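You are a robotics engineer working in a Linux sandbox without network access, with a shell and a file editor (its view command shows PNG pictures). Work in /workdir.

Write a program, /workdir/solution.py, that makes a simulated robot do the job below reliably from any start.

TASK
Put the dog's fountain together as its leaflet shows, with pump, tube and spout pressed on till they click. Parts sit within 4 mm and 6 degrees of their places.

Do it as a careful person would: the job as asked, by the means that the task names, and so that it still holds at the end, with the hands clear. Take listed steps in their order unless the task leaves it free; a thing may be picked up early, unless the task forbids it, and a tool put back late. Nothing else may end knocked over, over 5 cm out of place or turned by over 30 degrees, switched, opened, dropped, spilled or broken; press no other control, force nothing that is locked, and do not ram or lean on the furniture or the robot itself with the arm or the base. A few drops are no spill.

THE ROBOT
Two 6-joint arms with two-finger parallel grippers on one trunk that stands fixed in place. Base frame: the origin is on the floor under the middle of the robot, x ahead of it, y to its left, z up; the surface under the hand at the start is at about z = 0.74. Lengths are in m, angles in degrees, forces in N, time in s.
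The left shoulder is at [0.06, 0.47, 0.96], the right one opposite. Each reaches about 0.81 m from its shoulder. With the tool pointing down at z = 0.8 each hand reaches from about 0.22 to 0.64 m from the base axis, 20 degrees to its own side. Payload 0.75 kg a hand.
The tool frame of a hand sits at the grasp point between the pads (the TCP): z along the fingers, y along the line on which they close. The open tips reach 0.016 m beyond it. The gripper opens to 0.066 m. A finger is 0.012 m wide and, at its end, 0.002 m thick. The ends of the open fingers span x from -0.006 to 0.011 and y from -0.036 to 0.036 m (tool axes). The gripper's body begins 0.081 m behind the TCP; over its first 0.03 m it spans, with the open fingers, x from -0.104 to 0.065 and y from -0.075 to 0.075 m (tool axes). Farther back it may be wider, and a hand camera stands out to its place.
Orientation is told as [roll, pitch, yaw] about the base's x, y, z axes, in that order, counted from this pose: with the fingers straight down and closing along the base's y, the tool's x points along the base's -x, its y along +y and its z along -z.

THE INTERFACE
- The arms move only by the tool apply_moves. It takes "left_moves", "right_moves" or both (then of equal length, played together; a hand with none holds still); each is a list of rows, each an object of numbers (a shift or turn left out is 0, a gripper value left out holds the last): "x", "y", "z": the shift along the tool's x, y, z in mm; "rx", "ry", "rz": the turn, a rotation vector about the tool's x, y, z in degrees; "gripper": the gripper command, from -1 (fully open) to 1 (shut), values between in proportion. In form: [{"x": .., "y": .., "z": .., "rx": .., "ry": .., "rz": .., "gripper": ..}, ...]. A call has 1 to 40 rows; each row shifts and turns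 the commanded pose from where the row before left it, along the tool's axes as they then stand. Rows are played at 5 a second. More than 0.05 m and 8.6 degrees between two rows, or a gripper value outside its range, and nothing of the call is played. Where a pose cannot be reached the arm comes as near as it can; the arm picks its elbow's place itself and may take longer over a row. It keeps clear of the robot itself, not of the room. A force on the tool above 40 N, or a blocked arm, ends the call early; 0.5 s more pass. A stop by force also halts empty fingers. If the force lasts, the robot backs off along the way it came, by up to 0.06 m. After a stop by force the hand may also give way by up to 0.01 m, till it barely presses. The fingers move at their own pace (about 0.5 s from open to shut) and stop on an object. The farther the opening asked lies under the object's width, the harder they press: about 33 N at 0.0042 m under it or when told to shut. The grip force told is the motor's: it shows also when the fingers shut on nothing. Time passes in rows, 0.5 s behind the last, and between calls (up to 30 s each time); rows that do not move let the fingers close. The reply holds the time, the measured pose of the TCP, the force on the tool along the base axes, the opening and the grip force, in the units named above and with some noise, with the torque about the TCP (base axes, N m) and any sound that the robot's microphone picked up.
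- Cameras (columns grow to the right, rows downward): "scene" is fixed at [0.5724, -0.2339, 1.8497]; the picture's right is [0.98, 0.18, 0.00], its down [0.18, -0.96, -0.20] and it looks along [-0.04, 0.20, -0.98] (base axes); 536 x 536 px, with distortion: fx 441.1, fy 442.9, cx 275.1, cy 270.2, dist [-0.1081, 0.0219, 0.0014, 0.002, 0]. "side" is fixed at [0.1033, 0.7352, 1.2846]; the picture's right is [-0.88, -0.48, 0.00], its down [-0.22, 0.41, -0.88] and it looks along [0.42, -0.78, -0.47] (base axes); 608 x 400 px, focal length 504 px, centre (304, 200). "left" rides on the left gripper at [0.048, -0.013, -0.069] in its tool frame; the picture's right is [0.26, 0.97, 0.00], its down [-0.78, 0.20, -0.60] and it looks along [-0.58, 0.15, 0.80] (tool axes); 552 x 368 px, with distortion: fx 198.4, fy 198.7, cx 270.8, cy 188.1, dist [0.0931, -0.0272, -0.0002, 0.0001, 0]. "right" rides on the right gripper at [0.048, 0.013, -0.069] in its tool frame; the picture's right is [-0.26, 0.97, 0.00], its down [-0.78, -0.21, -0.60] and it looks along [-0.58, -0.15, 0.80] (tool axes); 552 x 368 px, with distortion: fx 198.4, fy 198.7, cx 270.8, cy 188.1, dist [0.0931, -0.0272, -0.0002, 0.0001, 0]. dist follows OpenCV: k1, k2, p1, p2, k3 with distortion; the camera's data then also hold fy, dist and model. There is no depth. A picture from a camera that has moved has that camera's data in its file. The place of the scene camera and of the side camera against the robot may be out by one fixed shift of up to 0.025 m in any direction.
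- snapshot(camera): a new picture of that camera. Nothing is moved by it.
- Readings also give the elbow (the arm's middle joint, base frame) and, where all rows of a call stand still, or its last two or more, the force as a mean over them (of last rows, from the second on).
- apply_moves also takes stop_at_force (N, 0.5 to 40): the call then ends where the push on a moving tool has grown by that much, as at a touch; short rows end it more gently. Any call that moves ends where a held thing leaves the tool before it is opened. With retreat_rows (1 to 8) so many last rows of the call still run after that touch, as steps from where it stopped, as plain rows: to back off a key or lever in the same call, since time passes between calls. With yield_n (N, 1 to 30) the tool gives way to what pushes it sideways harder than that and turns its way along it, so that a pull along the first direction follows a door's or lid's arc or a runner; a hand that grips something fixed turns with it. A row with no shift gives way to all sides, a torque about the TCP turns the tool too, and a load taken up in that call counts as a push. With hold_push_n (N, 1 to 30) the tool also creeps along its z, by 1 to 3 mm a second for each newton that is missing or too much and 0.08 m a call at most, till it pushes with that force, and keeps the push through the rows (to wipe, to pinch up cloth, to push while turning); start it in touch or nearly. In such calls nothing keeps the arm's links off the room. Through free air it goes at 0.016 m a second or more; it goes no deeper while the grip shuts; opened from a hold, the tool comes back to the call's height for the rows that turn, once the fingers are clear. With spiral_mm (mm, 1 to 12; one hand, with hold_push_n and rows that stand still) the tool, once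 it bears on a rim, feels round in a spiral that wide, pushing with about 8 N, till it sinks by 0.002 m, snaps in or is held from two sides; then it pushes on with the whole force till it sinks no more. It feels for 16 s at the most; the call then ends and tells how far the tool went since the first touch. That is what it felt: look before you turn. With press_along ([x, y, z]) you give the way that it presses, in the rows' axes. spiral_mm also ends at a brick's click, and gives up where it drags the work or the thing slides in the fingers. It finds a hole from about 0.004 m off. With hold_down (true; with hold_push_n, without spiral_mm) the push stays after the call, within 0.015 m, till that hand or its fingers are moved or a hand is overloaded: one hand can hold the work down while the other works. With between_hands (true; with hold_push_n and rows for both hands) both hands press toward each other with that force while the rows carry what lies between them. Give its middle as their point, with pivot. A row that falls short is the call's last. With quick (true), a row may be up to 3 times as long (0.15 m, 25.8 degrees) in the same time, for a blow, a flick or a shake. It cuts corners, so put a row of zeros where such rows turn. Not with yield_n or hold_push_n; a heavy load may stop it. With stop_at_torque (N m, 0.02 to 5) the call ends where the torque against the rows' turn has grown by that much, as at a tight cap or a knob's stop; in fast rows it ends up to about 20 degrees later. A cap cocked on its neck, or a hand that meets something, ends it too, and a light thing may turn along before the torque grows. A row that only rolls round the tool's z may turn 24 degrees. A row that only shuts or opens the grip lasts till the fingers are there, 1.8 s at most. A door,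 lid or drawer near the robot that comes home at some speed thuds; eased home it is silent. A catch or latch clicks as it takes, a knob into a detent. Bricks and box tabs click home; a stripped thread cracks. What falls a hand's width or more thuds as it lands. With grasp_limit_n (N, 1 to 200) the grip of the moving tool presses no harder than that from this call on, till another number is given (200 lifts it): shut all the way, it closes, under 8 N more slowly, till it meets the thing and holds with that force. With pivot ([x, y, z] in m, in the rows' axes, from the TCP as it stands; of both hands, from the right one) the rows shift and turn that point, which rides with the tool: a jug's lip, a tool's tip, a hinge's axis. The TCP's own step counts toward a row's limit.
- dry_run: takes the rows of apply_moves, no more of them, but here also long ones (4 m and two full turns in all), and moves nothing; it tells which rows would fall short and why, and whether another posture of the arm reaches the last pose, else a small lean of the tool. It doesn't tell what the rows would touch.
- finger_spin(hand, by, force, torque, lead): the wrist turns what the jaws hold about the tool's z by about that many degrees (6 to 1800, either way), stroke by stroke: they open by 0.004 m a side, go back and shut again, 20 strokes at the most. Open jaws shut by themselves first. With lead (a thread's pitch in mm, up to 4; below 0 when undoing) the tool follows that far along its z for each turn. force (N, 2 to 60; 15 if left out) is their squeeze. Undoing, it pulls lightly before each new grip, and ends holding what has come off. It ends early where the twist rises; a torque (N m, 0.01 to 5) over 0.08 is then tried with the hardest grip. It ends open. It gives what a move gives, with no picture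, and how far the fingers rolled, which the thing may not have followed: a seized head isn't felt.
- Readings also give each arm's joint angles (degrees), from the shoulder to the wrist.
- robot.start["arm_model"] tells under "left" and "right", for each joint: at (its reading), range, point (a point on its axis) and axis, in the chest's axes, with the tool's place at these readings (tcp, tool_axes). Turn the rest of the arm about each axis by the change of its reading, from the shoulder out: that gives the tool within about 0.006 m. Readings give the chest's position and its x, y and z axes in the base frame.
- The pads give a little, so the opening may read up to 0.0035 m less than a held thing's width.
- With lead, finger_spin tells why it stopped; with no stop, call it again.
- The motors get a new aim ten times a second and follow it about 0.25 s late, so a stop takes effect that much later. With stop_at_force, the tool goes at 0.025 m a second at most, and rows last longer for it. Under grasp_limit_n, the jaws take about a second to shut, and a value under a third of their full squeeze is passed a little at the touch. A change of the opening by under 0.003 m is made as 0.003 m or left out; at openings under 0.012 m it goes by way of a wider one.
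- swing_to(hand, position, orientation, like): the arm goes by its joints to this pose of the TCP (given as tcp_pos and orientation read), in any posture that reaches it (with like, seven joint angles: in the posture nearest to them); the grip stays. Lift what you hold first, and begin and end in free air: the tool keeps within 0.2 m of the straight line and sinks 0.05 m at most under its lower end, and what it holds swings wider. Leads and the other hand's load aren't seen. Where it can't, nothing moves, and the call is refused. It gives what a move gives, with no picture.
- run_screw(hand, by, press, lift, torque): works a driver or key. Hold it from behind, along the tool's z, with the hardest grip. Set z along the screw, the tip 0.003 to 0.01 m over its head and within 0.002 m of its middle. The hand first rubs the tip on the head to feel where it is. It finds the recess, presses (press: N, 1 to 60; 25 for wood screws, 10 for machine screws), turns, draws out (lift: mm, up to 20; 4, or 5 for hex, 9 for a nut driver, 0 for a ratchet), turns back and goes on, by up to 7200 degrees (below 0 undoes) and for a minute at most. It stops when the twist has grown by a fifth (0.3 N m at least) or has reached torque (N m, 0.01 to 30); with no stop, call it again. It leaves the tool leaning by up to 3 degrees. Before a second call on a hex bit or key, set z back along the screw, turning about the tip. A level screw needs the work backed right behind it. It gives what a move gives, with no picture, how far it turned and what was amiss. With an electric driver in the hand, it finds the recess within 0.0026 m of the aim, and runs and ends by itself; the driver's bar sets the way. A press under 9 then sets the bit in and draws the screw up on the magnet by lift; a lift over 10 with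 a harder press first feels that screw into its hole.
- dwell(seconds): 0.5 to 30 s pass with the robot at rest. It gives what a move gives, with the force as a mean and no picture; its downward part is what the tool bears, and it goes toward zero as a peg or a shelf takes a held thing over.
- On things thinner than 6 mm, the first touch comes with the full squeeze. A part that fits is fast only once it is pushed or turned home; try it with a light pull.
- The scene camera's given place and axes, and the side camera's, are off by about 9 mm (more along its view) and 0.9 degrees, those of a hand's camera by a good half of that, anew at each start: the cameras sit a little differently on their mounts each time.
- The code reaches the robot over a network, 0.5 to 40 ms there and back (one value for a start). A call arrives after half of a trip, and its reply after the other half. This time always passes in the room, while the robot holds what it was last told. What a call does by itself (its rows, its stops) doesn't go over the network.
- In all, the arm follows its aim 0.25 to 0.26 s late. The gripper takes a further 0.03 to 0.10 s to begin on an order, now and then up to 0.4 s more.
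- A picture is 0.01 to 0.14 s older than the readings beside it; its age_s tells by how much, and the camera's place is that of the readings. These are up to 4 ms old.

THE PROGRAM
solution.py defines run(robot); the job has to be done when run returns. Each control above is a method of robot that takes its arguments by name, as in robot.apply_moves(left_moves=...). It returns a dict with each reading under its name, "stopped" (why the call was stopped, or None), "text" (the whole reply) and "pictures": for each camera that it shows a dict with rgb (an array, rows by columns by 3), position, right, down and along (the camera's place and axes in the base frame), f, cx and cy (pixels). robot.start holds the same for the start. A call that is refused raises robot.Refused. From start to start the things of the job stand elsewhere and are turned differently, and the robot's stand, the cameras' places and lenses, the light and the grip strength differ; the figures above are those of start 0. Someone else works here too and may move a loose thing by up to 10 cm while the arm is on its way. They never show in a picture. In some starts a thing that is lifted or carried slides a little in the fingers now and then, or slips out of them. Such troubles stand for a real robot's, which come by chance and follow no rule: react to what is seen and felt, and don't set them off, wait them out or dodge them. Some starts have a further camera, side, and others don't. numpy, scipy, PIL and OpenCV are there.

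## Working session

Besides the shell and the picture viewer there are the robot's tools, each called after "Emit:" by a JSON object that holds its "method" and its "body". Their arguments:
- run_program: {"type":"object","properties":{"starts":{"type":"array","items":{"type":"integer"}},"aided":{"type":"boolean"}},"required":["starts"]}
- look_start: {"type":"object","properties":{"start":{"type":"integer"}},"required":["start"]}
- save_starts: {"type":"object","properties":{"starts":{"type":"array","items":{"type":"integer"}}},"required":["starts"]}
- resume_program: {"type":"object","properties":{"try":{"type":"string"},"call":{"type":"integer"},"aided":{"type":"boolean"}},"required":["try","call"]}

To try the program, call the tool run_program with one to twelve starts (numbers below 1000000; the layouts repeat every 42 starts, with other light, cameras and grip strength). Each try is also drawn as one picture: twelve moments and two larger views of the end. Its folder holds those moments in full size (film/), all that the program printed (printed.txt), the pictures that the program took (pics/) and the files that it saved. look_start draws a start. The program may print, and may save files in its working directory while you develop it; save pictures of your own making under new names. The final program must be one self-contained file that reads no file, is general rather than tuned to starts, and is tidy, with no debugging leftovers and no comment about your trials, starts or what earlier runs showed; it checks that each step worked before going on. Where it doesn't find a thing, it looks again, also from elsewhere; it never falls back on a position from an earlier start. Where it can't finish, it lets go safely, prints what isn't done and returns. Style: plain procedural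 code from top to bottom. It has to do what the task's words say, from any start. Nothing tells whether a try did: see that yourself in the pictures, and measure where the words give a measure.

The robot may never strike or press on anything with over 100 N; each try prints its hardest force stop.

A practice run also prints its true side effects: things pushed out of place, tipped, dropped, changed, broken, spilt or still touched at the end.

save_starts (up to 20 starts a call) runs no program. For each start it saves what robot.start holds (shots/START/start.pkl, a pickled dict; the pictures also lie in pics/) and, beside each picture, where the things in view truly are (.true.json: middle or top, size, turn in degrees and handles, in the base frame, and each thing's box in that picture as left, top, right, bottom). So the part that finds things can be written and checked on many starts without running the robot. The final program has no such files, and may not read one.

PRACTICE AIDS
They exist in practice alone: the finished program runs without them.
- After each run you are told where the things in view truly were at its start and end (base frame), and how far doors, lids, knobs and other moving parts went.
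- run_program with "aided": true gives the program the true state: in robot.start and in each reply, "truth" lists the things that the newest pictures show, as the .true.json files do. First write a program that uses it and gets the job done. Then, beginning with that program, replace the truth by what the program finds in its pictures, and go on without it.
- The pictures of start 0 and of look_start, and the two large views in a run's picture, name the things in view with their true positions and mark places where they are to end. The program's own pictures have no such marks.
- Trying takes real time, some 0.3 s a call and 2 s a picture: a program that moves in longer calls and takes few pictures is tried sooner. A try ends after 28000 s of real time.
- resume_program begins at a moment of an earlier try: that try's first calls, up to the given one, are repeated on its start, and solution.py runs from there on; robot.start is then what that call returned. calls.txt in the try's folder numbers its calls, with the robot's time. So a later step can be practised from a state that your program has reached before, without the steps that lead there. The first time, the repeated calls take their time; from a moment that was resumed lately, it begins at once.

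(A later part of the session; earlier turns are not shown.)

```bash
cd /workdir/work; cat src/p3_vision.py src/p4_estimate.py
```

```text
# ---------------------------------------------------------------- fitting shapes to pictures

SCATTER = np.random.default_rng(0).normal(size=(4000, 6)).clip(-3, 3) * 1.2


def project(view, points):
    """Pixels of points in the camera's frame."""
    k1, k2, p1, p2, k3 = view.distortion
    depth = np.maximum(points[..., 2], 1e-3)
    x, y = points[..., 0] / depth, points[..., 1] / depth
    r2 = np.minimum(x * x + y * y, 3.0)
    scale = 1 + r2 * (k1 + r2 * (k2 + r2 * k3))
    return np.stack([x * scale + 2 * p1 * x * y + p2 * (r2 + 2 * x * x),
                     y * scale + 2 * p2 * x * y + p1 * (r2 + 2 * y * y)], axis=-1) * view.focal + view.centre


def pixel_indices(view, pixels):
    rows, columns = view.covered.shape
    return (np.clip(pixels[..., 1] + 0.5, 0, rows - 1).astype(int), np.clip(pixels[..., 0] + 0.5, 0, columns - 1).astype(int))


def view_from(camera, picture):
    """A picture made ready for fitting: how dark, how blue and how red it is at each pixel."""
    rgb = cv2.GaussianBlur(picture["rgb"].astype(np.float32), (0, 0), 0.6)
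    grey = rgb.mean(2)
    level = cv2.GaussianBlur(grey, (0, 0), 3) + 70
    tones = np.dstack([-grey, (rgb[..., 2] - rgb[..., :2].mean(2)) * 1.3, (rgb[..., 0] - rgb[..., 1]) * 0.7])
    tones[..., 1:] *= (level / (grey + 70))[..., None]
    axes = squared(np.array([picture["right"], picture["down"], picture["along"]]).T)
    view = SimpleNamespace(camera=camera, rgb=rgb, tones=tones, level=level, given=pose_of(picture["position"], axes),
                           focal=np.array([picture["f"], picture.get("fy", picture["f"])]),
                           centre=np.array([picture["cx"], picture["cy"]]), distortion=picture.get("dist", np.zeros(5)),
                           grain=np.median(np.abs(tones[:, 2:] - tones[:, :-2]), axis=(0, 1)),
                           white=np.percentile(rgb[::3, ::3], 92, axis=(0, 1)), slopes={}, q=None)
    if camera in HANDS:
        view.q, view.width = world.arms[camera].q.copy(), world.arms[camera].width
    cover(view, 3)
    return view


def cover(view, margin):
    """Mark the picture's border and the pixels that the hand's own fingers take up."""
    covered = np.zeros(view.level.shape, np.uint8)
    if view.camera in HANDS and margin:
        for corners in apply(inverse(mount(view.camera)), finger_corners(view.width)):
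            for first, last in zip(corners[:-2], corners[1:]):
                pixels = project(view, np.linspace(first, last, 4).reshape(-1, 3)).clip(-3000, 3000)
                cv2.fillConvexPoly(covered, cv2.convexHull(np.round(pixels).astype(np.int32)), 1)
        covered = cv2.dilate(covered, np.ones((2 * margin + 1, 2 * margin + 1), np.uint8))
    view.covered = np.pad(covered[3:-3, 3:-3], 3, constant_values=1) > 0


def trace(view, edges, pose):
    """Pixels and normals of edge samples, and how far each moves along its normal for a step of the pose."""
    points = apply(pose, edges[:, 0])
    pixels = project(view, points)
    rates = (project(view, points[:, None] + 1e-5 * pose[:3, :3].T) - pixels[:, None]) / 1e-5
    along, side = np.einsum("nki,nij->knj", edges[:, 1:3], rates)
    normals = unit(along[:, ::-1] * [1, -1])
    normals *= np.where(np.sum(normals * side, axis=1) < 0, -1, 1)[:, None]
    shifts = np.einsum("nij,nj->ni", rates, normals)
    return pixels, normals, np.hstack([shifts, np.cross(edges[:, 0], shifts)])


def strength(changes, tones):
    """How much a change of the tones across an edge looks as it should."""
    return np.where(tones.any(-1), -np.sum(changes * tones, axis=-1), np.linalg.norm(changes, axis=-1))


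def nearest_edges(view, pixels, normals, tones, reach):
    """Offset along each normal to the best edge within reach, and how clear that edge is (0 to 1)."""
    offsets = np.arange(-reach - 1.5, reach + 1.6, 0.5)
    lines = pixels[:, None] + offsets[:, None] * normals[:, None]
    sideways = 1.3 * normals[:, None, ::-1] * [1, -1]
    values = sum(cv2.remap(view.tones, (lines + side * sideways).astype(np.float32), None, cv2.INTER_LINEAR,
                           borderMode=cv2.BORDER_REPLICATE) for side in (-1, 0, 1)) / 3
    power, offsets = strength(values[:, 4:] - values[:, :-4], tones[:, None]), offsets[2:-2]
    peaks = np.zeros(power.shape, bool)
    peaks[:, 1:-1] = (power[:, 1:-1] >= power[:, 2:]) & (power[:, 1:-1] > power[:, :-2])
    best = np.clip(np.argmax(peaks * power * np.exp(-(offsets / reach) ** 2), axis=1), 1, len(offsets) - 2)
    each = np.arange(len(best))
    before, top, after = power[each, best - 1], power[each, best], power[each, best + 1]
    offset = offsets[best] + 0.25 * np.clip((before - after) / np.minimum(before - 2 * top + after, -1e-6), -1, 1)
    faint = 1.5 * strength(-view.grain * np.where(tones.any(1)[:, None], tones, 1), tones)
    faint = faint + 0.015 * view.level[pixel_indices(view, pixels)]
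    free = ~view.covered[pixel_indices(view, pixels + offset[:, None] * normals)]
    return offset, peaks[each, best] * free * np.clip(top / faint - 0.8, 0, 1)


def search(view, edges, pose, spread, keep):
    """Try many steps of a pose, scattered by their covariance. Returns the best few and their coarseness in pixels."""
    edges = edges[::len(edges) // 130 + 1]
    pixels, normals, rates = trace(view, edges, pose)
    doubt = np.sqrt(np.mean(np.sum(rates @ spread * rates, axis=1)))
    blur = 1 if doubt < 9 else 2 if doubt < 18 else 4
    if blur not in view.slopes:
        smooth = cv2.GaussianBlur(view.tones, (0, 0), blur)
        view.slopes[blur] = np.stack(np.gradient(smooth, axis=(1, 0)), axis=-1) * (blur / view.level * ~view.covered)[..., None, None]
    steps = SCATTER[:int(np.clip(60 * (doubt / blur) ** 2, 60, len(SCATTER)))] @ np.linalg.cholesky(spread).T
    steps[0] = 0
    points = edges[:, 0] + steps[:, None, :3] + np.cross(steps[:, None, 3:], edges[:, 0])
    slopes = view.slopes[blur][pixel_indices(view, project(view, apply(pose, points)))]
    across = strength(np.einsum("cntk,nk->cnt", slopes, normals), edges[:, 3])
    along = np.abs(strength(np.einsum("cntk,nk->cnt", slopes, normals[:, ::-1] * [1, -1]), edges[:, 3]))
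    scores = np.mean((np.maximum(across, 0) - 0.5 * along) / (np.abs(across) + along + 0.025), axis=1)
    found = []
    for _ in range(keep):
        best = np.argmax(scores)
        found.append((scores[best], pose @ pose_from(steps[best])))
        scores[np.mean(np.abs((steps - steps[best]) @ rates.T), axis=1) < 1.5 * blur] = -1
    return [item for item in found if item[0] > max(0, 0.6 * found[0][0])], blur


def refine(view, edges, pose, guess, spread, blur):
    """Draw a pose onto the edges in the picture. Returns it with the share and the number of the samples
    that match, and with the information that the edges hold about it."""
    prior = np.linalg.inv(spread)
    leeway = max(1, 0.7 * MM * view.focal[0] / np.linalg.norm(pose[:3, 3]))   # what the shape's own errors make in pixels
    for reach in [reach * leeway for reach in (10, 7, 5, 3.5, 2.5, 2, 2) if reach <= 2 + 2 * blur]:
        pixels, normals, rates = trace(view, edges, pose)
        offsets, clear = nearest_edges(view, pixels, normals, edges[:, 3], reach)
        drift, step = step_from(inverse(guess) @ pose), np.zeros(6)
        for scale in (0.6, 0.4, 0.3, 0.3):
            weights = clear / (1 + ((offsets - rates @ step) / (scale * reach)) ** 2) ** 2
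            weights /= leeway ** 2
            information = rates.T * weights @ rates
            step = np.linalg.solve(information + prior, rates.T @ (weights * offsets) - prior @ drift)
        pose = pose @ pose_from(step)
    matched = np.sum(clear * np.exp(-((offsets - rates @ step) / leeway) ** 2))
    shown = np.sum(~view.covered[pixel_indices(view, pixels)])
    return SimpleNamespace(pose=pose, guess=guess, share=matched / (shown + 4), matched=matched, information=information)


def match(view, edges_at, guesses, spread, keep=3):
    """The best fit near any of the guessed poses in the camera's frame, or None if too little would show."""
    starts, fits = [], []
    for guess in guesses:
        edges = edges_at(guess)
        if np.sum(~view.covered[pixel_indices(view, project(view, apply(guess, edges[:, 0])))]) >= 12:
            found, blur = search(view, edges, guess, spread, 3)
            starts += [(score, pose, guess, edges, blur) for score, pose in found]
    for _, pose, guess, edges, blur in sorted(starts, key=lambda start: -start[0])[:keep]:
        fit = refine(view, edges, pose, guess, 4 * spread, blur)
        if gap_between(fit.pose, guess)[0] > 4 * MM and len(edges := edges_at(fit.pose)) >= 12:
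            fit = refine(view, edges, fit.pose, guess, 4 * spread, 1)
        fits.append(fit)
    return max(fits, key=lambda fit: fit.share * fit.matched ** 0.3, default=None)
# ---------------------------------------------------------------- what is where
#
# A stay is a thing at rest in one place: in the room, on the basin or in a hand. A sighting is its pose
# in one picture. All sightings together give the stays' poses and the errors of arms and cameras.

BOARD_TOP = 0.750
ARM_DOUBT = np.r_[np.array([1.2, 0.6, 0.6, 3, 3, 3]) * DEG,   # joints
                  np.array([7, 7, 3]) * MM,                   # shoulder's place
                  [4.5 * MM] * 3, [0.4 * DEG] * 3]            # camera on its mount
SCENE_DOUBT = np.r_[[18 * MM] * 3, [1.0 * DEG] * 3]
FIRST_DOUBT = np.r_[ARM_DOUBT, ARM_DOUBT, SCENE_DOUBT]
CAMERA_COLUMNS = {"left": np.arange(15), "right": np.arange(15, 30), "scene": np.arange(30, 36)}


def doubt(across, height, tilt, yaw):
    """Standard deviations of a pose, from mm and degrees."""
    return np.array([across * MM, across * MM, height * MM, tilt * DEG, tilt * DEG, yaw * DEG])


def mount(hand):
    """The hand's camera in the tool's frame."""
    return world.arms[hand].mount @ pose_from(world.arms[hand].error[9:])


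def camera_pose(view):
    if view.camera in HANDS:
        return tool_pose(view.camera, view.q) @ mount(view.camera)
    return view.given @ pose_from(world.scene_error)


def kind_of(name):
    return name.split()[-1]


def new_stay(name, pose, deviation, base=None):
    """From now on the thing is taken to be here; the pose is given in the frame of its base.

    The deviations are along the thing's own axes; in a hand they are those of the point between the
    fingertips: across the jaws, along them and upward."""
    frame = np.eye(6)
    if base in HANDS:
        up = unit(tool_pose(base)[2, :3] * [1, 0, 1])
        frame = adjoint(inverse(pose_of(PINCH, np.array([np.cross([0, 1, 0], up), [0, 1, 0], up]).T)) @ pose)
    stay = SimpleNamespace(name=name, kind=kind_of(name), pose=pose, guess=pose, base=base, seen=False,
                           weight=frame.T @ np.diag(deviation ** -2) @ frame, columns=len(world.spread) + np.arange(6))
    world.stays.append(stay)
    world.parts[name] = stay
    world.spread = block_diag(world.spread, np.linalg.inv(stay.weight))
    return stay


def place_of(name):
    stay = world.parts[name]
    if stay.base is None:
        return stay.pose
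    return (tool_pose(stay.base) if stay.base in HANDS else place_of(stay.base)) @ stay.pose


def predict(view, stay, carrier):
    """A stay's pose in a camera's frame, and its rates of change with the unknowns in the given columns."""
    hand, columns = view.camera, [CAMERA_COLUMNS[view.camera]]
    if hand in HANDS and (stay is None or stay.base == hand):
        pose = inverse(mount(hand)) @ (np.eye(4) if stay is None else stay.pose)
        rates = [np.zeros((6, 9)), -adjoint(inverse(pose))]
    else:
        place = stay.pose if carrier is None else carrier.pose @ stay.pose
        pose, rates = inverse(camera_pose(view)) @ place, []
        if hand in HANDS:
            moves = np.hstack([jacobian(hand, view.q, np.zeros(3)), np.eye(6, 3)])
            rates.append(-adjoint(inverse(place)) @ moves)
        rates.append(-adjoint(inverse(pose)))
    if stay is not None:
        rates.append(np.eye(6))
        columns.append(stay.columns)
    if carrier is not None:
        rates.append(adjoint(inverse(stay.pose)))
        columns.append(carrier.columns)
    return pose, np.hstack(rates), np.concatenate(columns)


def carrier_of(stay):
    return world.parts.get(stay.base)


def record(view, stay, fit):
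    """Keep a sighting, trusted no further than the shapes and the arm's model deserve."""
    size = SHAPES[stay.kind].half.min() if stay else 0.03
    ray = inverse(fit.pose)[:3, 3]
    noise = np.diag(np.r_[[0.3 * MM if view.camera in HANDS else 1.5 * MM] * 3, [0.1 * DEG + 0.3 * MM / size] * 3] ** 2)
    noise[:3, :3] += np.outer(ray, ray) * ((0.3 * MM + 0.2 * np.linalg.norm(ray) / view.focal[0]) / size) ** 2
    information = np.linalg.solve(np.eye(6) + fit.information @ noise, fit.information)
    world.sightings.append(SimpleNamespace(view=SimpleNamespace(camera=view.camera, q=view.q, given=view.given), stay=stay,
                                           carrier=stay and carrier_of(stay), pose=fit.pose, information=information))


def solve(rounds=3):
    """Least squares over all sightings; one that disagrees with the rest counts for less."""
    for _ in range(rounds):
        errors = [world.arms[hand].error for hand in HANDS] + [world.scene_error]
        normal = block_diag(np.diag(FIRST_DOUBT ** -2), *[stay.weight for stay in world.stays])
        pull = -normal @ np.concatenate(errors + [step_from(inverse(stay.guess) @ stay.pose) for stay in world.stays])
        for sighting in world.sightings:
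            pose, rates, columns = predict(sighting.view, sighting.stay, sighting.carrier)
            miss = step_from(inverse(pose) @ sighting.pose)
            fresh = not hasattr(sighting, "trust")
            sighting.trust = 1 if fresh else 1 / (1 + miss @ sighting.information @ miss / 20)
            weighted = sighting.trust * rates.T @ sighting.information
            normal[np.ix_(columns, columns)] += weighted @ rates
            pull[columns] += weighted @ miss
        step = np.linalg.solve(normal, pull)
        for error, columns in zip(errors, CAMERA_COLUMNS.values()):
            error += step[columns]
        for stay in world.stays:
            stay.pose = stay.pose @ pose_from(step[stay.columns])
    world.spread = np.linalg.inv(normal)


def shown_edges(view, name, pose):
    """The edges of a thing at this pose in the camera's frame that no other thing hides."""
    eye = inverse(pose)[:3, 3]
    edges = edges_of(kind_of(name), eye)
    if name == "ring" and name in world.parts and (stay := world.parts[name]).base in HANDS:
        # Nipped by the jaws, the ring is an oval.
        across = stay.pose[1, :3]
        edges[:, 0] -= np.outer(edges[:, 0] @ across, across) * max(0, 1 - world.arms[stay.base].width / 0.0568)
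    edges = edges[apply(pose, edges[:, 0])[:, 2] > 0.015]
    for other, stay in world.parts.items():
        if other not in (name, "board", "peg"):
            frame = inverse(place_of(other)) @ (place_of(name) if {name, other} <= {"basin", *world.done} else camera_pose(view) @ pose)
            edges = edges[~blocked(stay.kind, apply(frame, edges[:, 0]), apply(frame, eye), 0.5 * MM)]
    return edges


def sight(view, name, slack=doubt(0.7, 0.7, 0.4, 0.4)):
    """Look for a thing near where it should be; returns the fit if it is there."""
    stay = world.parts[name]
    guess, rates, columns = predict(view, stay, carrier_of(stay))
    spread = rates @ world.spread[np.ix_(columns, columns)] @ rates.T
    if SHAPES[stay.kind].round:
        spread[5] = spread[:, 5] = 0
    fit = match(view, lambda pose: shown_edges(view, name, pose), [guess], spread + np.diag(slack ** 2))
    if fit:
        miss = step_from(inverse(guess) @ fit.pose)
        fit.surprise = miss @ np.linalg.solve(np.eye(6) + fit.information @ (spread + np.diag(doubt(0.7, 1, 1, 0.5) ** 2)), fit.information) @ miss
    return fit if fit and fit.share > 0.45 else None


def sight_fingers(view):
    """The fingers show where the camera sits on the hand."""
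    guess, rates, columns = predict(view, None, None)
    spread = rates @ world.spread[np.ix_(columns, columns)] @ rates.T + np.diag(doubt(0.3, 0.3, 0.2, 0.2) ** 2)
    cover(view, 0)
    fit = match(view, lambda pose: finger_edges(view.width), [guess], spread)
    if fit and fit.share > 0.5:
        record(view, None, fit)
        solve()
    view.slopes.clear()
    cover(view, 3)
    return fit


def start_knowledge(start):
    world.arms = {hand: SimpleNamespace(error=np.zeros(15), trim=np.zeros((2, 6)), forward=np.ones(6, bool), adrift=True)
                  for hand in HANDS}
    world.scene_error, world.overview, world.sweeps, world.clicks, world.done = np.zeros(6), None, 0, 0, []
    world.parts, world.stays, world.sightings, world.refuted, world.shunned = {}, [], [], [], []
    world.spread = np.diag(FIRST_DOUBT ** 2)
    take_readings(start)
    for hand, arm in world.arms.items():
        picture = start["pictures"][hand]
        axes = squared(np.array([picture["right"], picture["down"], picture["along"]]).T)
        arm.command, arm.mount = arm.q, inverse(tool_pose(hand)) @ pose_of(picture["position"], axes)
```

```bash
cd /workdir/work; cat src/p5_find.py src/p6_travel.py src/p8_look.py
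```

```text
# ---------------------------------------------------------------- finding things

PARTS = ("basin", "tray", "plate", "ring", "cap", "first filter", "second filter", "pump", "tube")
GROUND = np.stack(np.meshgrid(np.arange(0.17, 0.72, 0.002), np.arange(-0.76, 0.66, 0.002), indexing="ij"), axis=-1)
# What stands out from above: its tone, its radius and its height.
SPOTS = {"basin": [(BLUE, 0.03, 0.07)], "tray": [(DARK, 0.009, 0.02)], "plate": [(DARK, 0.009, 0.02)],
         "filter": [(DARK, 0.026, 0.012)], "pump": [(DARK, 0.02, 0.02)], "ring": [(BLUE, 0.03, 0.015)],
         "cap": [(BLUE, 0.02, 0.018)], "tube": [(DARK, 0.005, 0.075), (BLUE, 0.01, 0.05)]}
# The least and the most brightness and blueness of each part, against the white in the picture.
COLOURS = {"basin": (0.15, 1.1, -0.03, 0.6), "tray": (0.4, 2, -0.2, 0.2), "plate": (0.3, 2, -0.2, 0.2),
           "filter": (0.05, 0.42, -0.15, 0.2), "pump": (0.1, 0.6, -0.15, 0.2), "ring": (0.15, 0.8, 0.2, 0.9),
           "cap": (0.3, 1.1, 0.25, 0.9), "tube": (0.38, 2, -0.22, 0.15), "board": (0, 9, -1, 1)}
# The tilts, in degrees, at which a round part may come to lie; and how high the large things' floors are.
FALLEN = {"tube": (90, 55), "pump": (90, 145), "cap": (53, 180), "ring": (20, 50, 90), "filter": (15, 50, 90)}
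FLOORS = {"board": 0, "basin": 0.006, "tray": 0.0044, "plate": 0.01}


def top_view(view, height):
    """The tones as seen from straight above at this height, and where the picture has any."""
    points = apply(inverse(camera_pose(view)), np.dstack([GROUND, np.zeros(GROUND.shape[:2]) + height]))
    pixels = project(view, points)
    shown = ~view.covered[pixel_indices(view, pixels)] & (np.linalg.norm(points[..., :2], axis=-1) < 1.5 * points[..., 2])
    return cv2.remap(view.tones, pixels.astype(np.float32), None, cv2.INTER_LINEAR, borderMode=cv2.BORDER_REPLICATE), shown


def floor_under(name, points):
    """The height on which this part would come to lie at each of the points."""
    if name in world.done or name == "basin":
        return np.full(points.shape[:-1], place_of(name)[2, 3] if name in world.done else BOARD_TOP)
    floor = np.full(points.shape[:-1], BOARD_TOP - 0.01 * SHAPES[kind_of(name)].round)
    for other, height in FLOORS.items():
        if other != name and other in world.parts and world.parts[other].base not in HANDS:
            if other == "basin" and name in FLOORS:
                height = FITTINGS[name].seats[0][2, 3]
            inside = beyond_footprint(other, place_of(other), points) < 0
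            floor[inside] = np.maximum(floor[inside], place_of(other)[2, 3] + height)
    return floor


def right_colour(view, kind, pose):
    where = pixel_indices(view, project(view, apply(pose, SHAPES[kind].flesh)))
    if view.covered[where].all():
        return True
    red, green, blue = np.median(view.rgb[where][~view.covered[where]], axis=0) / view.white
    darkest, brightest, least, most = COLOURS[kind]
    return darkest < (red + green + blue) / 3 < brightest and least < (blue - red) / (blue + red + 1e-6) < most


def best_fit(view, name, groups, deviation):
    """The best fit of the right colour, from one search near each group of guessed poses."""
    camera = inverse(camera_pose(view))
    fits = [match(view, lambda pose: shown_edges(view, name, pose), [camera @ guess for guess in group], np.diag(deviation ** 2))
            for group in groups]
    return max((fit for fit in fits if fit and fit.matched > (20 if view.camera in HANDS else 0) and right_colour(view, kind_of(name), fit.pose)),
               key=lambda fit: fit.share * fit.matched ** 0.1, default=None)


def resting(kind, pose):
    """What to expect of a loose part that is seen at this pose: its pose and the doubt about it."""
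    if kind == "board" or tilt_of(pose) < 10 * DEG and abs(floor_under(kind, pose[None, :2, 3])[0] - BOARD_TOP) < MM:
        return pose_of([pose[0, 3], pose[1, 3], BOARD_TOP], about_z(yaw_of(pose))), doubt(50, 0.3, 0.2, 20)
    return pose, doubt(50, 7, 12, 20)


def adopt(view, name, fit):
    """Take a fit for the thing's new place. A fitted part takes the basin along, turned as little as may be."""
    pose = camera_pose(view) @ fit.pose
    if name in ("basin", *world.done) and name in world.parts:
        flip = pose_of(0, about_z(np.pi * (gap_between(pose, place_of(name))[1] > np.pi / 2)))
        moved = pose @ flip @ inverse(place_of(name)) @ place_of("basin")
        new_stay("basin", resting("basin", moved)[0], doubt(6, 0.3, 0.2, 3))
    else:
        record(view, new_stay(name, *resting(kind_of(name), pose)), fit)
        solve()


def find_board(view):
    tones, shown = top_view(view, BOARD_TOP)
    bright = shown & (tones[..., 0] < 0.55 * np.percentile(tones[shown][:, 0], 20))
    yellow = np.clip(128 + 200 * tones[..., 1] / np.minimum(tones[..., 0], -1), 108, 255).astype(np.uint8)
    limit = cv2.threshold(yellow[bright], 0, 255, cv2.THRESH_OTSU)[0]
    beige = cv2.morphologyEx((bright & (yellow > limit)).astype(np.uint8), cv2.MORPH_OPEN, np.ones((5, 5), np.uint8))
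    cover_of_board = cv2.boxFilter(beige.astype(np.float32), -1, (430, 165), borderType=cv2.BORDER_CONSTANT)
    x, y = GROUND[np.unravel_index(np.argmax(cover_of_board), beige.shape)]
    groups = [[pose_of([x, y + shift, BOARD_TOP], about_z(yaw * DEG)) for yaw in (-4, 0, 4)] for shift in (-0.04, 0, 0.04)]
    fit = best_fit(view, "board", groups, doubt(15, 12, 0.1, 2))
    if fit and fit.share > 0.2:
        adopt(view, "board", fit)
        return fit


def rim_contrast(channel):
    """How much bluer it is just inside than just outside of the basin's outline, in the best of all turns."""
    patch = GROUND[:151, :151] - GROUND[75, 75]
    outlines = [beyond_footprint("basin", pose_of(0, about_z(yaw * DEG)), patch) for yaw in range(0, 180, 8)]
    return np.max([cv2.filter2D(channel, -1, -np.sign(outline) * (np.abs(outline) < 0.012)) for outline in outlines], axis=0)


def blob_contrast(channel, radius):
    """How much a round patch stands out from all sides; an edge counts for little."""
    along_x, along_y = np.gradient(cv2.GaussianBlur(channel, (0, 0), 0.7 * radius / 0.002))
    (xx, xy), yy = np.gradient(along_x), np.gradient(along_y, axis=1)
    return -(xx + yy) - 0.7 * np.hypot(xx - yy, 2 * xy)


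def peaks_of(contrast, allowed, radius, count):
    """The places of the highest peaks, on or near the board."""
    peaks = contrast >= cv2.dilate(contrast, np.ones((int(radius / 0.002) + 5,) * 2, np.uint8))
    peaks &= allowed & (beyond_footprint("board", place_of("board"), GROUND) < 0.08)
    return list(GROUND[peaks][np.argsort(-contrast[peaks])[:count]])


def spots(view, name):
    """Places where something stands out as this part would. From far off, all other parts' places are left out;
    from near by, only the small ones'."""
    free = np.ones(GROUND.shape[:2], bool)
    for other, stay in world.parts.items():
        solid = stay.kind == kind_of(name) or stay.base is None and (view.camera == "scene" or other not in FLOORS)
        if solid and other not in (name, "board", "peg", "basin" * (name in world.done)) and tilt_of(stay.pose) < 30 * DEG:
            free &= beyond_footprint(stay.kind, place_of(other), GROUND) > 4 * MM
    for kind, place in world.refuted:
        if kind == kind_of(name):
            free &= np.linalg.norm(GROUND - place[:2], axis=-1) > 0.02
    for tone, radius, height in SPOTS[kind_of(name)]:
        tones, shown = top_view(view, floor_under(name, GROUND) + height)
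        channel = tones @ tone.astype(np.float32)
        contrast = rim_contrast(np.clip(channel, 0, 25) * shown) if name == "basin" else blob_contrast(channel, radius)
        yield from peaks_of(contrast, free & shown, radius, 3 if name == "basin" else 6)


def changed_places(view, earlier):
    """Where two pictures of the scene camera differ most."""
    (tones, shown), (before, _) = top_view(view, BOARD_TOP + 0.02), top_view(earlier, BOARD_TOP + 0.02)
    change = np.linalg.norm(cv2.GaussianBlur(tones - before, (0, 0), 1.5), axis=-1)
    return peaks_of(blob_contrast(np.minimum(change, 30), 0.03), shown, 0.05, 4)


def find(view, name, hints=()):
    """Search the whole picture for a part: upright, and from near by also fallen over."""
    kind, near = kind_of(name), view.camera in HANDS
    form, places = SHAPES[kind], np.array([*hints, *spots(view, name)]).reshape(-1, 2)
    points = np.c_[places, floor_under(name, places)]
    yaws = [0] if form.round else np.arange(0, 180, 12) * DEG
    groups = [[pose_of(point, about_z(yaw)) for yaw in yaws] for point in points]
    fit = best_fit(view, name, groups, doubt(8 if kind == "basin" else 6, 3, 0.5, 0.01 if form.round else 4))
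    if near and not (fit and fit.share > 0.75):
        if form.round:
            groups = [[lying(kind, point, tilt * DEG, heading) for heading in HEADINGS[::2]] for point in points for tilt in FALLEN[kind]]
        askew = best_fit(view, name, groups, doubt(6, 18 if kind == "tube" else 8, 6, 0.01 if form.round else 4))
        if askew and (not fit or askew.share > fit.share + 0.06):
            fit = askew
    if fit and fit.share > (0.55 if near else 0.45):
        adopt(view, name, fit)
        return fit
# ---------------------------------------------------------------- getting about

def held_by(hand):
    return next((name for name, stay in world.parts.items() if stay.base == hand), None)


def corners_of(name):
    return apply(place_of(name), SHAPES[kind_of(name)].hull)


def safe_height(hand):
    """The height of the TCP from which hand and load pass over everything."""
    load = held_by(hand)
    top = max([BOARD_TOP + SHAPES["tube"].height] + [corners_of(name)[:, 2].max() for name in world.parts if name != load])
    hang = tool_pose(hand)[2, 3] - corners_of(load)[:, 2].min() if load else 0
    return top + max(hang, TIP) + 0.03


def rise(hand):
    now = tool_pose(hand)
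    if now[2, 3] < safe_height(hand) - 8 * MM:
        glide(hand, raised(now, safe_height(hand) - now[2, 3]), 0.02)


def travel(hand, goal):
    """Up, across with the joints turning evenly, and down to the goal."""
    rise(hand)
    if world.arms[hand].adrift:
        anchor(hand)
    first, last = tool_pose(hand), within_reach(hand, raised(goal, max(0, safe_height(hand) - goal[2, 3])))
    start, end = world.arms[hand].q, joints_for(hand, last)
    count = int(max(gap_between(first, last)[0] / 0.035, np.abs(end - start).max() / (6 * DEG))) + 1
    poses = []
    for share in np.arange(1, count + 1) / count:
        pose = tool_pose(hand, start + share * (end - start))
        poses.append(within_reach(hand, raised(pose, first[2, 3] + share * (last[2, 3] - first[2, 3]) - pose[2, 3])))
    follow(hand, poses)
    if last[2, 3] > goal[2, 3]:
        glide(hand, goal, 0.02)


def park(hand):
    """Out of the way of the other arm and of the scene camera."""
    heading = np.sign(SHOULDER[hand][1]) * 25 * DEG
    pose = pose_of(SHOULDER[hand] + about_z(heading) @ [0.25, 0, 0.02], hand_axes(heading))
    if gap_between(tool_pose(hand), pose)[0] > 0.06:
        travel(hand, pose)


def take_turn(hand):
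    park(HANDS[1 - HANDS.index(hand)])


def viewpoint(hand, point, spin, lean, distance):
    """A pose from which the hand's camera sees a point clear of the fingers."""
    axes = hand_axes(bearing(hand, point) + spin * DEG, lean * DEG)
    pose = pose_of(point - axes @ (distance * unit(np.array([-0.22, 0, 1])) + mount(hand)[:3, 3]), axes)
    return within_reach(hand, raised(pose, max(0, safe_height(hand) + 0.01 - pose[2, 3])))


def distance_from(hand, point):
    return np.linalg.norm(np.asarray(point)[..., :2] - SHOULDER[hand][:2], axis=-1)
# ---------------------------------------------------------------- looking

# How a part may have moved since it was last seen: if loose; if in a hand or on the basin; at any time in a hand.
SHIFTS = [doubt(8, 1, 1, 4)]
SLIPS = [doubt(1, 1, 1, 11), doubt(1, 3, 9, 3), doubt(1, 9, 3, 3), doubt(4, 8, 12, 5)]
CREEP = np.r_[np.array([0.25, 0.15, 2.5]) * MM, np.array([0.5, 1.5, 1.5]) * DEG]
# A ring that has caught on the pump: its tilt, and how far its middle is then beside and above the pump's foot.
WEDGES = np.array([(12, 1.3, 27.5), (17, 2.2, 29.5), (22, 3.7, 30), (29, 6, 30.5), (36, 8.6, 30), (45, 15, 29.5), (54, 20, 29)]) * [DEG, MM, MM]


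def picture(camera):
    """Pictures lag behind the readings, so the arms come to rest first."""
    take_readings(world.robot.dwell(seconds=0.5))
    reply = world.robot.snapshot(camera=camera)
    listen(reply)
    return view_from(camera, reply["pictures"][camera])


def is_expected(fit):
    return fit is not None and fit.surprise < 25


def resting_stay(name):
    """The stay that changes when this part is moved: a fitted part goes with the basin."""
    return world.parts["basin" if name in world.done else name]


def loosen(stay, deviation):
    """Allow for a thing having shifted by about so much since it was last seen."""
    pose = stay.pose
    if stay.base is None:
        pose, at_rest = resting(stay.kind, pose)
        deviation = np.r_[deviation[:2], at_rest[2:5], deviation[5]]
    loosened = new_stay(stay.name, pose, deviation, stay.base)
    loosened.seen = stay.seen
    return loosened


def look(hand, *wanted, fingers=False):
    """Learn from all that a hand's camera shows. Returns whether it shows the wanted things."""
    view = picture(hand)
    if fingers:
        sight_fingers(view)
    eye, missing = camera_pose(view)[:3, 3], set(wanted)
    names = [name for name in PARTS if name in world.parts and world.parts[name].base in (None, "basin", hand)]
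    for name in sorted(names, key=lambda name: np.linalg.norm(place_of(name)[:3, 3] - eye) ** 2 / SHAPES[kind_of(name)].half[0]):
        before, fit = dict(world.parts), sight(view, name)
        stay, mover = world.parts[name], resting_stay(name)
        for deviation in (SHIFTS if mover.base is None else SLIPS) if name in wanted else ():
            if not is_expected(fit):
                loosen(mover, deviation)
                fit = sight(view, name)
        if is_expected(fit) and fit.matched > 15 and (stay.seen or stay.base or right_colour(view, stay.kind, fit.pose)):
            record(view, world.parts[name], fit)
            resting_stay(name).seen = True
            missing.discard(name)
            if fingers or name in wanted:
                solve(2)
        else:
            world.parts = before
    solve(2)
    for name in missing:
        resting_stay(name).seen = False
    return not missing


def look_for_wedge(hand):
    """Whether the ring is seen to have caught on the pump; if so, its place is taken from the picture."""
    world.parts.pop("ring", None)
    look(hand)
    view, pump = picture(hand), place_of("pump")
    leaning = [pose_of([beside, 0, above], about_y(tilt)) @ pose_of([0, 0, -0.011]) for tilt, beside, above in WEDGES]
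    groups = [[pump @ pose_of(0, about_z(heading)) @ pose for heading in HEADINGS[::2]] for pose in leaning]
    fit = best_fit(view, "ring", groups + [[place_of("basin") @ FITTINGS["ring"].seats[0]]], doubt(1, 1.2, 2, 0.01))
    if fit and fit.share > 0.55 and tilt_of(pose := camera_pose(view) @ fit.pose) > 8 * DEG:
        record(view, new_stay("ring", pose, doubt(2, 2, 3, 2)), fit)
        world.parts["ring"].seen = True
    return "ring" in world.parts


def look_at(hand, name, spin=0, lean=15, distance=0.24, **options):
    take_turn(hand)
    travel(hand, viewpoint(hand, place_of(name)[:3, 3], spin, lean, distance))
    return look(hand, name, **options)


def nearest_hand(place):
    return min(HANDS, key=lambda hand: distance_from(hand, place))


def fountain_top():
    """The large part by which the fountain shows from above."""
    return next((name for name in ("plate", "tray") if name in world.done), "basin")


def loose_parts():
    """The fountain as far as it is built, and the parts that are not yet fitted."""
    return [fountain_top()] + [name for name in PARTS[1:] if name not in world.done]


def overlook():
    """With both arms out of the way, bring the loose parts' places up to date from the scene camera."""
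    for hand in HANDS:
        park(hand)
    view = picture("scene")
    if "board" not in world.parts and not find_board(view):
        raise Trouble("the board is not in sight")
    gone = [name for name in loose_parts() if name not in world.parts or not is_expected(sight(view, name))]
    former = {name: world.parts.pop(name) for name in gone if name != fountain_top() and name in world.parts}
    for name in gone:
        if not find(view, name) and name in former:
            world.parts[name] = former[name]
            former[name].seen = False
    return view


def sweep(name, overview):
    """Search for a part with the hands' cameras: at the likely places, then all along the board."""
    places = changed_places(overview, world.overview)[:2] if world.overview else []
    places += [place_of("basin")[:2, 3]] if "basin" in world.parts else []
    places += list(spots(overview, name))[:3]
    places += [apply(place_of("board"), [x, y, 0])[:2] for y in (0.3, 0.1, -0.1, -0.3) for x in (-0.08, 0.08)]
    world.sweeps += 1
    for place in places:
        hand = nearest_hand(place)
        take_turn(hand)
        travel(hand, viewpoint(hand, np.r_[place, BOARD_TOP], (-40, 0, 40)[world.sweeps % 3], 10, 0.26))
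        if find(picture(hand), name, [place]):
            return
    raise Trouble(f"the {name} is not in sight")


def verify(name):
    """Whether a part has been seen from near by where it is taken to be, or can be seen there now."""
    if name not in world.parts:
        return False
    hand = nearest_hand(place_of(name)[:3, 3])
    return resting_stay(name).seen or look_at(hand, name) or look_at(hand, name, 40, 25)


def survey():
    """Make sure of where the loose parts are: found from above and seen from near by."""
    view = overlook()
    world.refuted.clear()
    for name in loose_parts():
        for _ in range(5):
            if verify(name):
                break
            if name in world.parts and name != fountain_top():
                world.refuted.append((kind_of(name), world.parts.pop(name).pose[:3, 3]))
            if name == fountain_top() or not find(view, name):
                sweep(name, view)
        else:
            raise Trouble(f"the {name} is not in sight")
    world.refuted.clear()
    world.overview = view


def get_bearings():
    """Learn each arm's errors by looking at a large part from several sides."""
    overlook()
    for hand in HANDS:
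        large = [name for name in ("tray", "plate", "basin") if name in world.parts]
        if not large:
            raise Trouble("the fountain's parts are not in sight")
        name = min(large, key=lambda name: distance_from(hand, place_of(name)[:3, 3]))
        for spin, lean in ((0, 15), (70, 0), (-45, 30)):
            look_at(hand, name, spin, lean, fingers=True)
        take_turn(hand)
        travel(hand, viewpoint(hand, apply(place_of("board"), [-0.06, 0, 0]), 0, 15, 0.24))
        look(hand)
    survey()
    new_stay("peg", place_of("tube"), doubt(1, 1, 1, 1))
```

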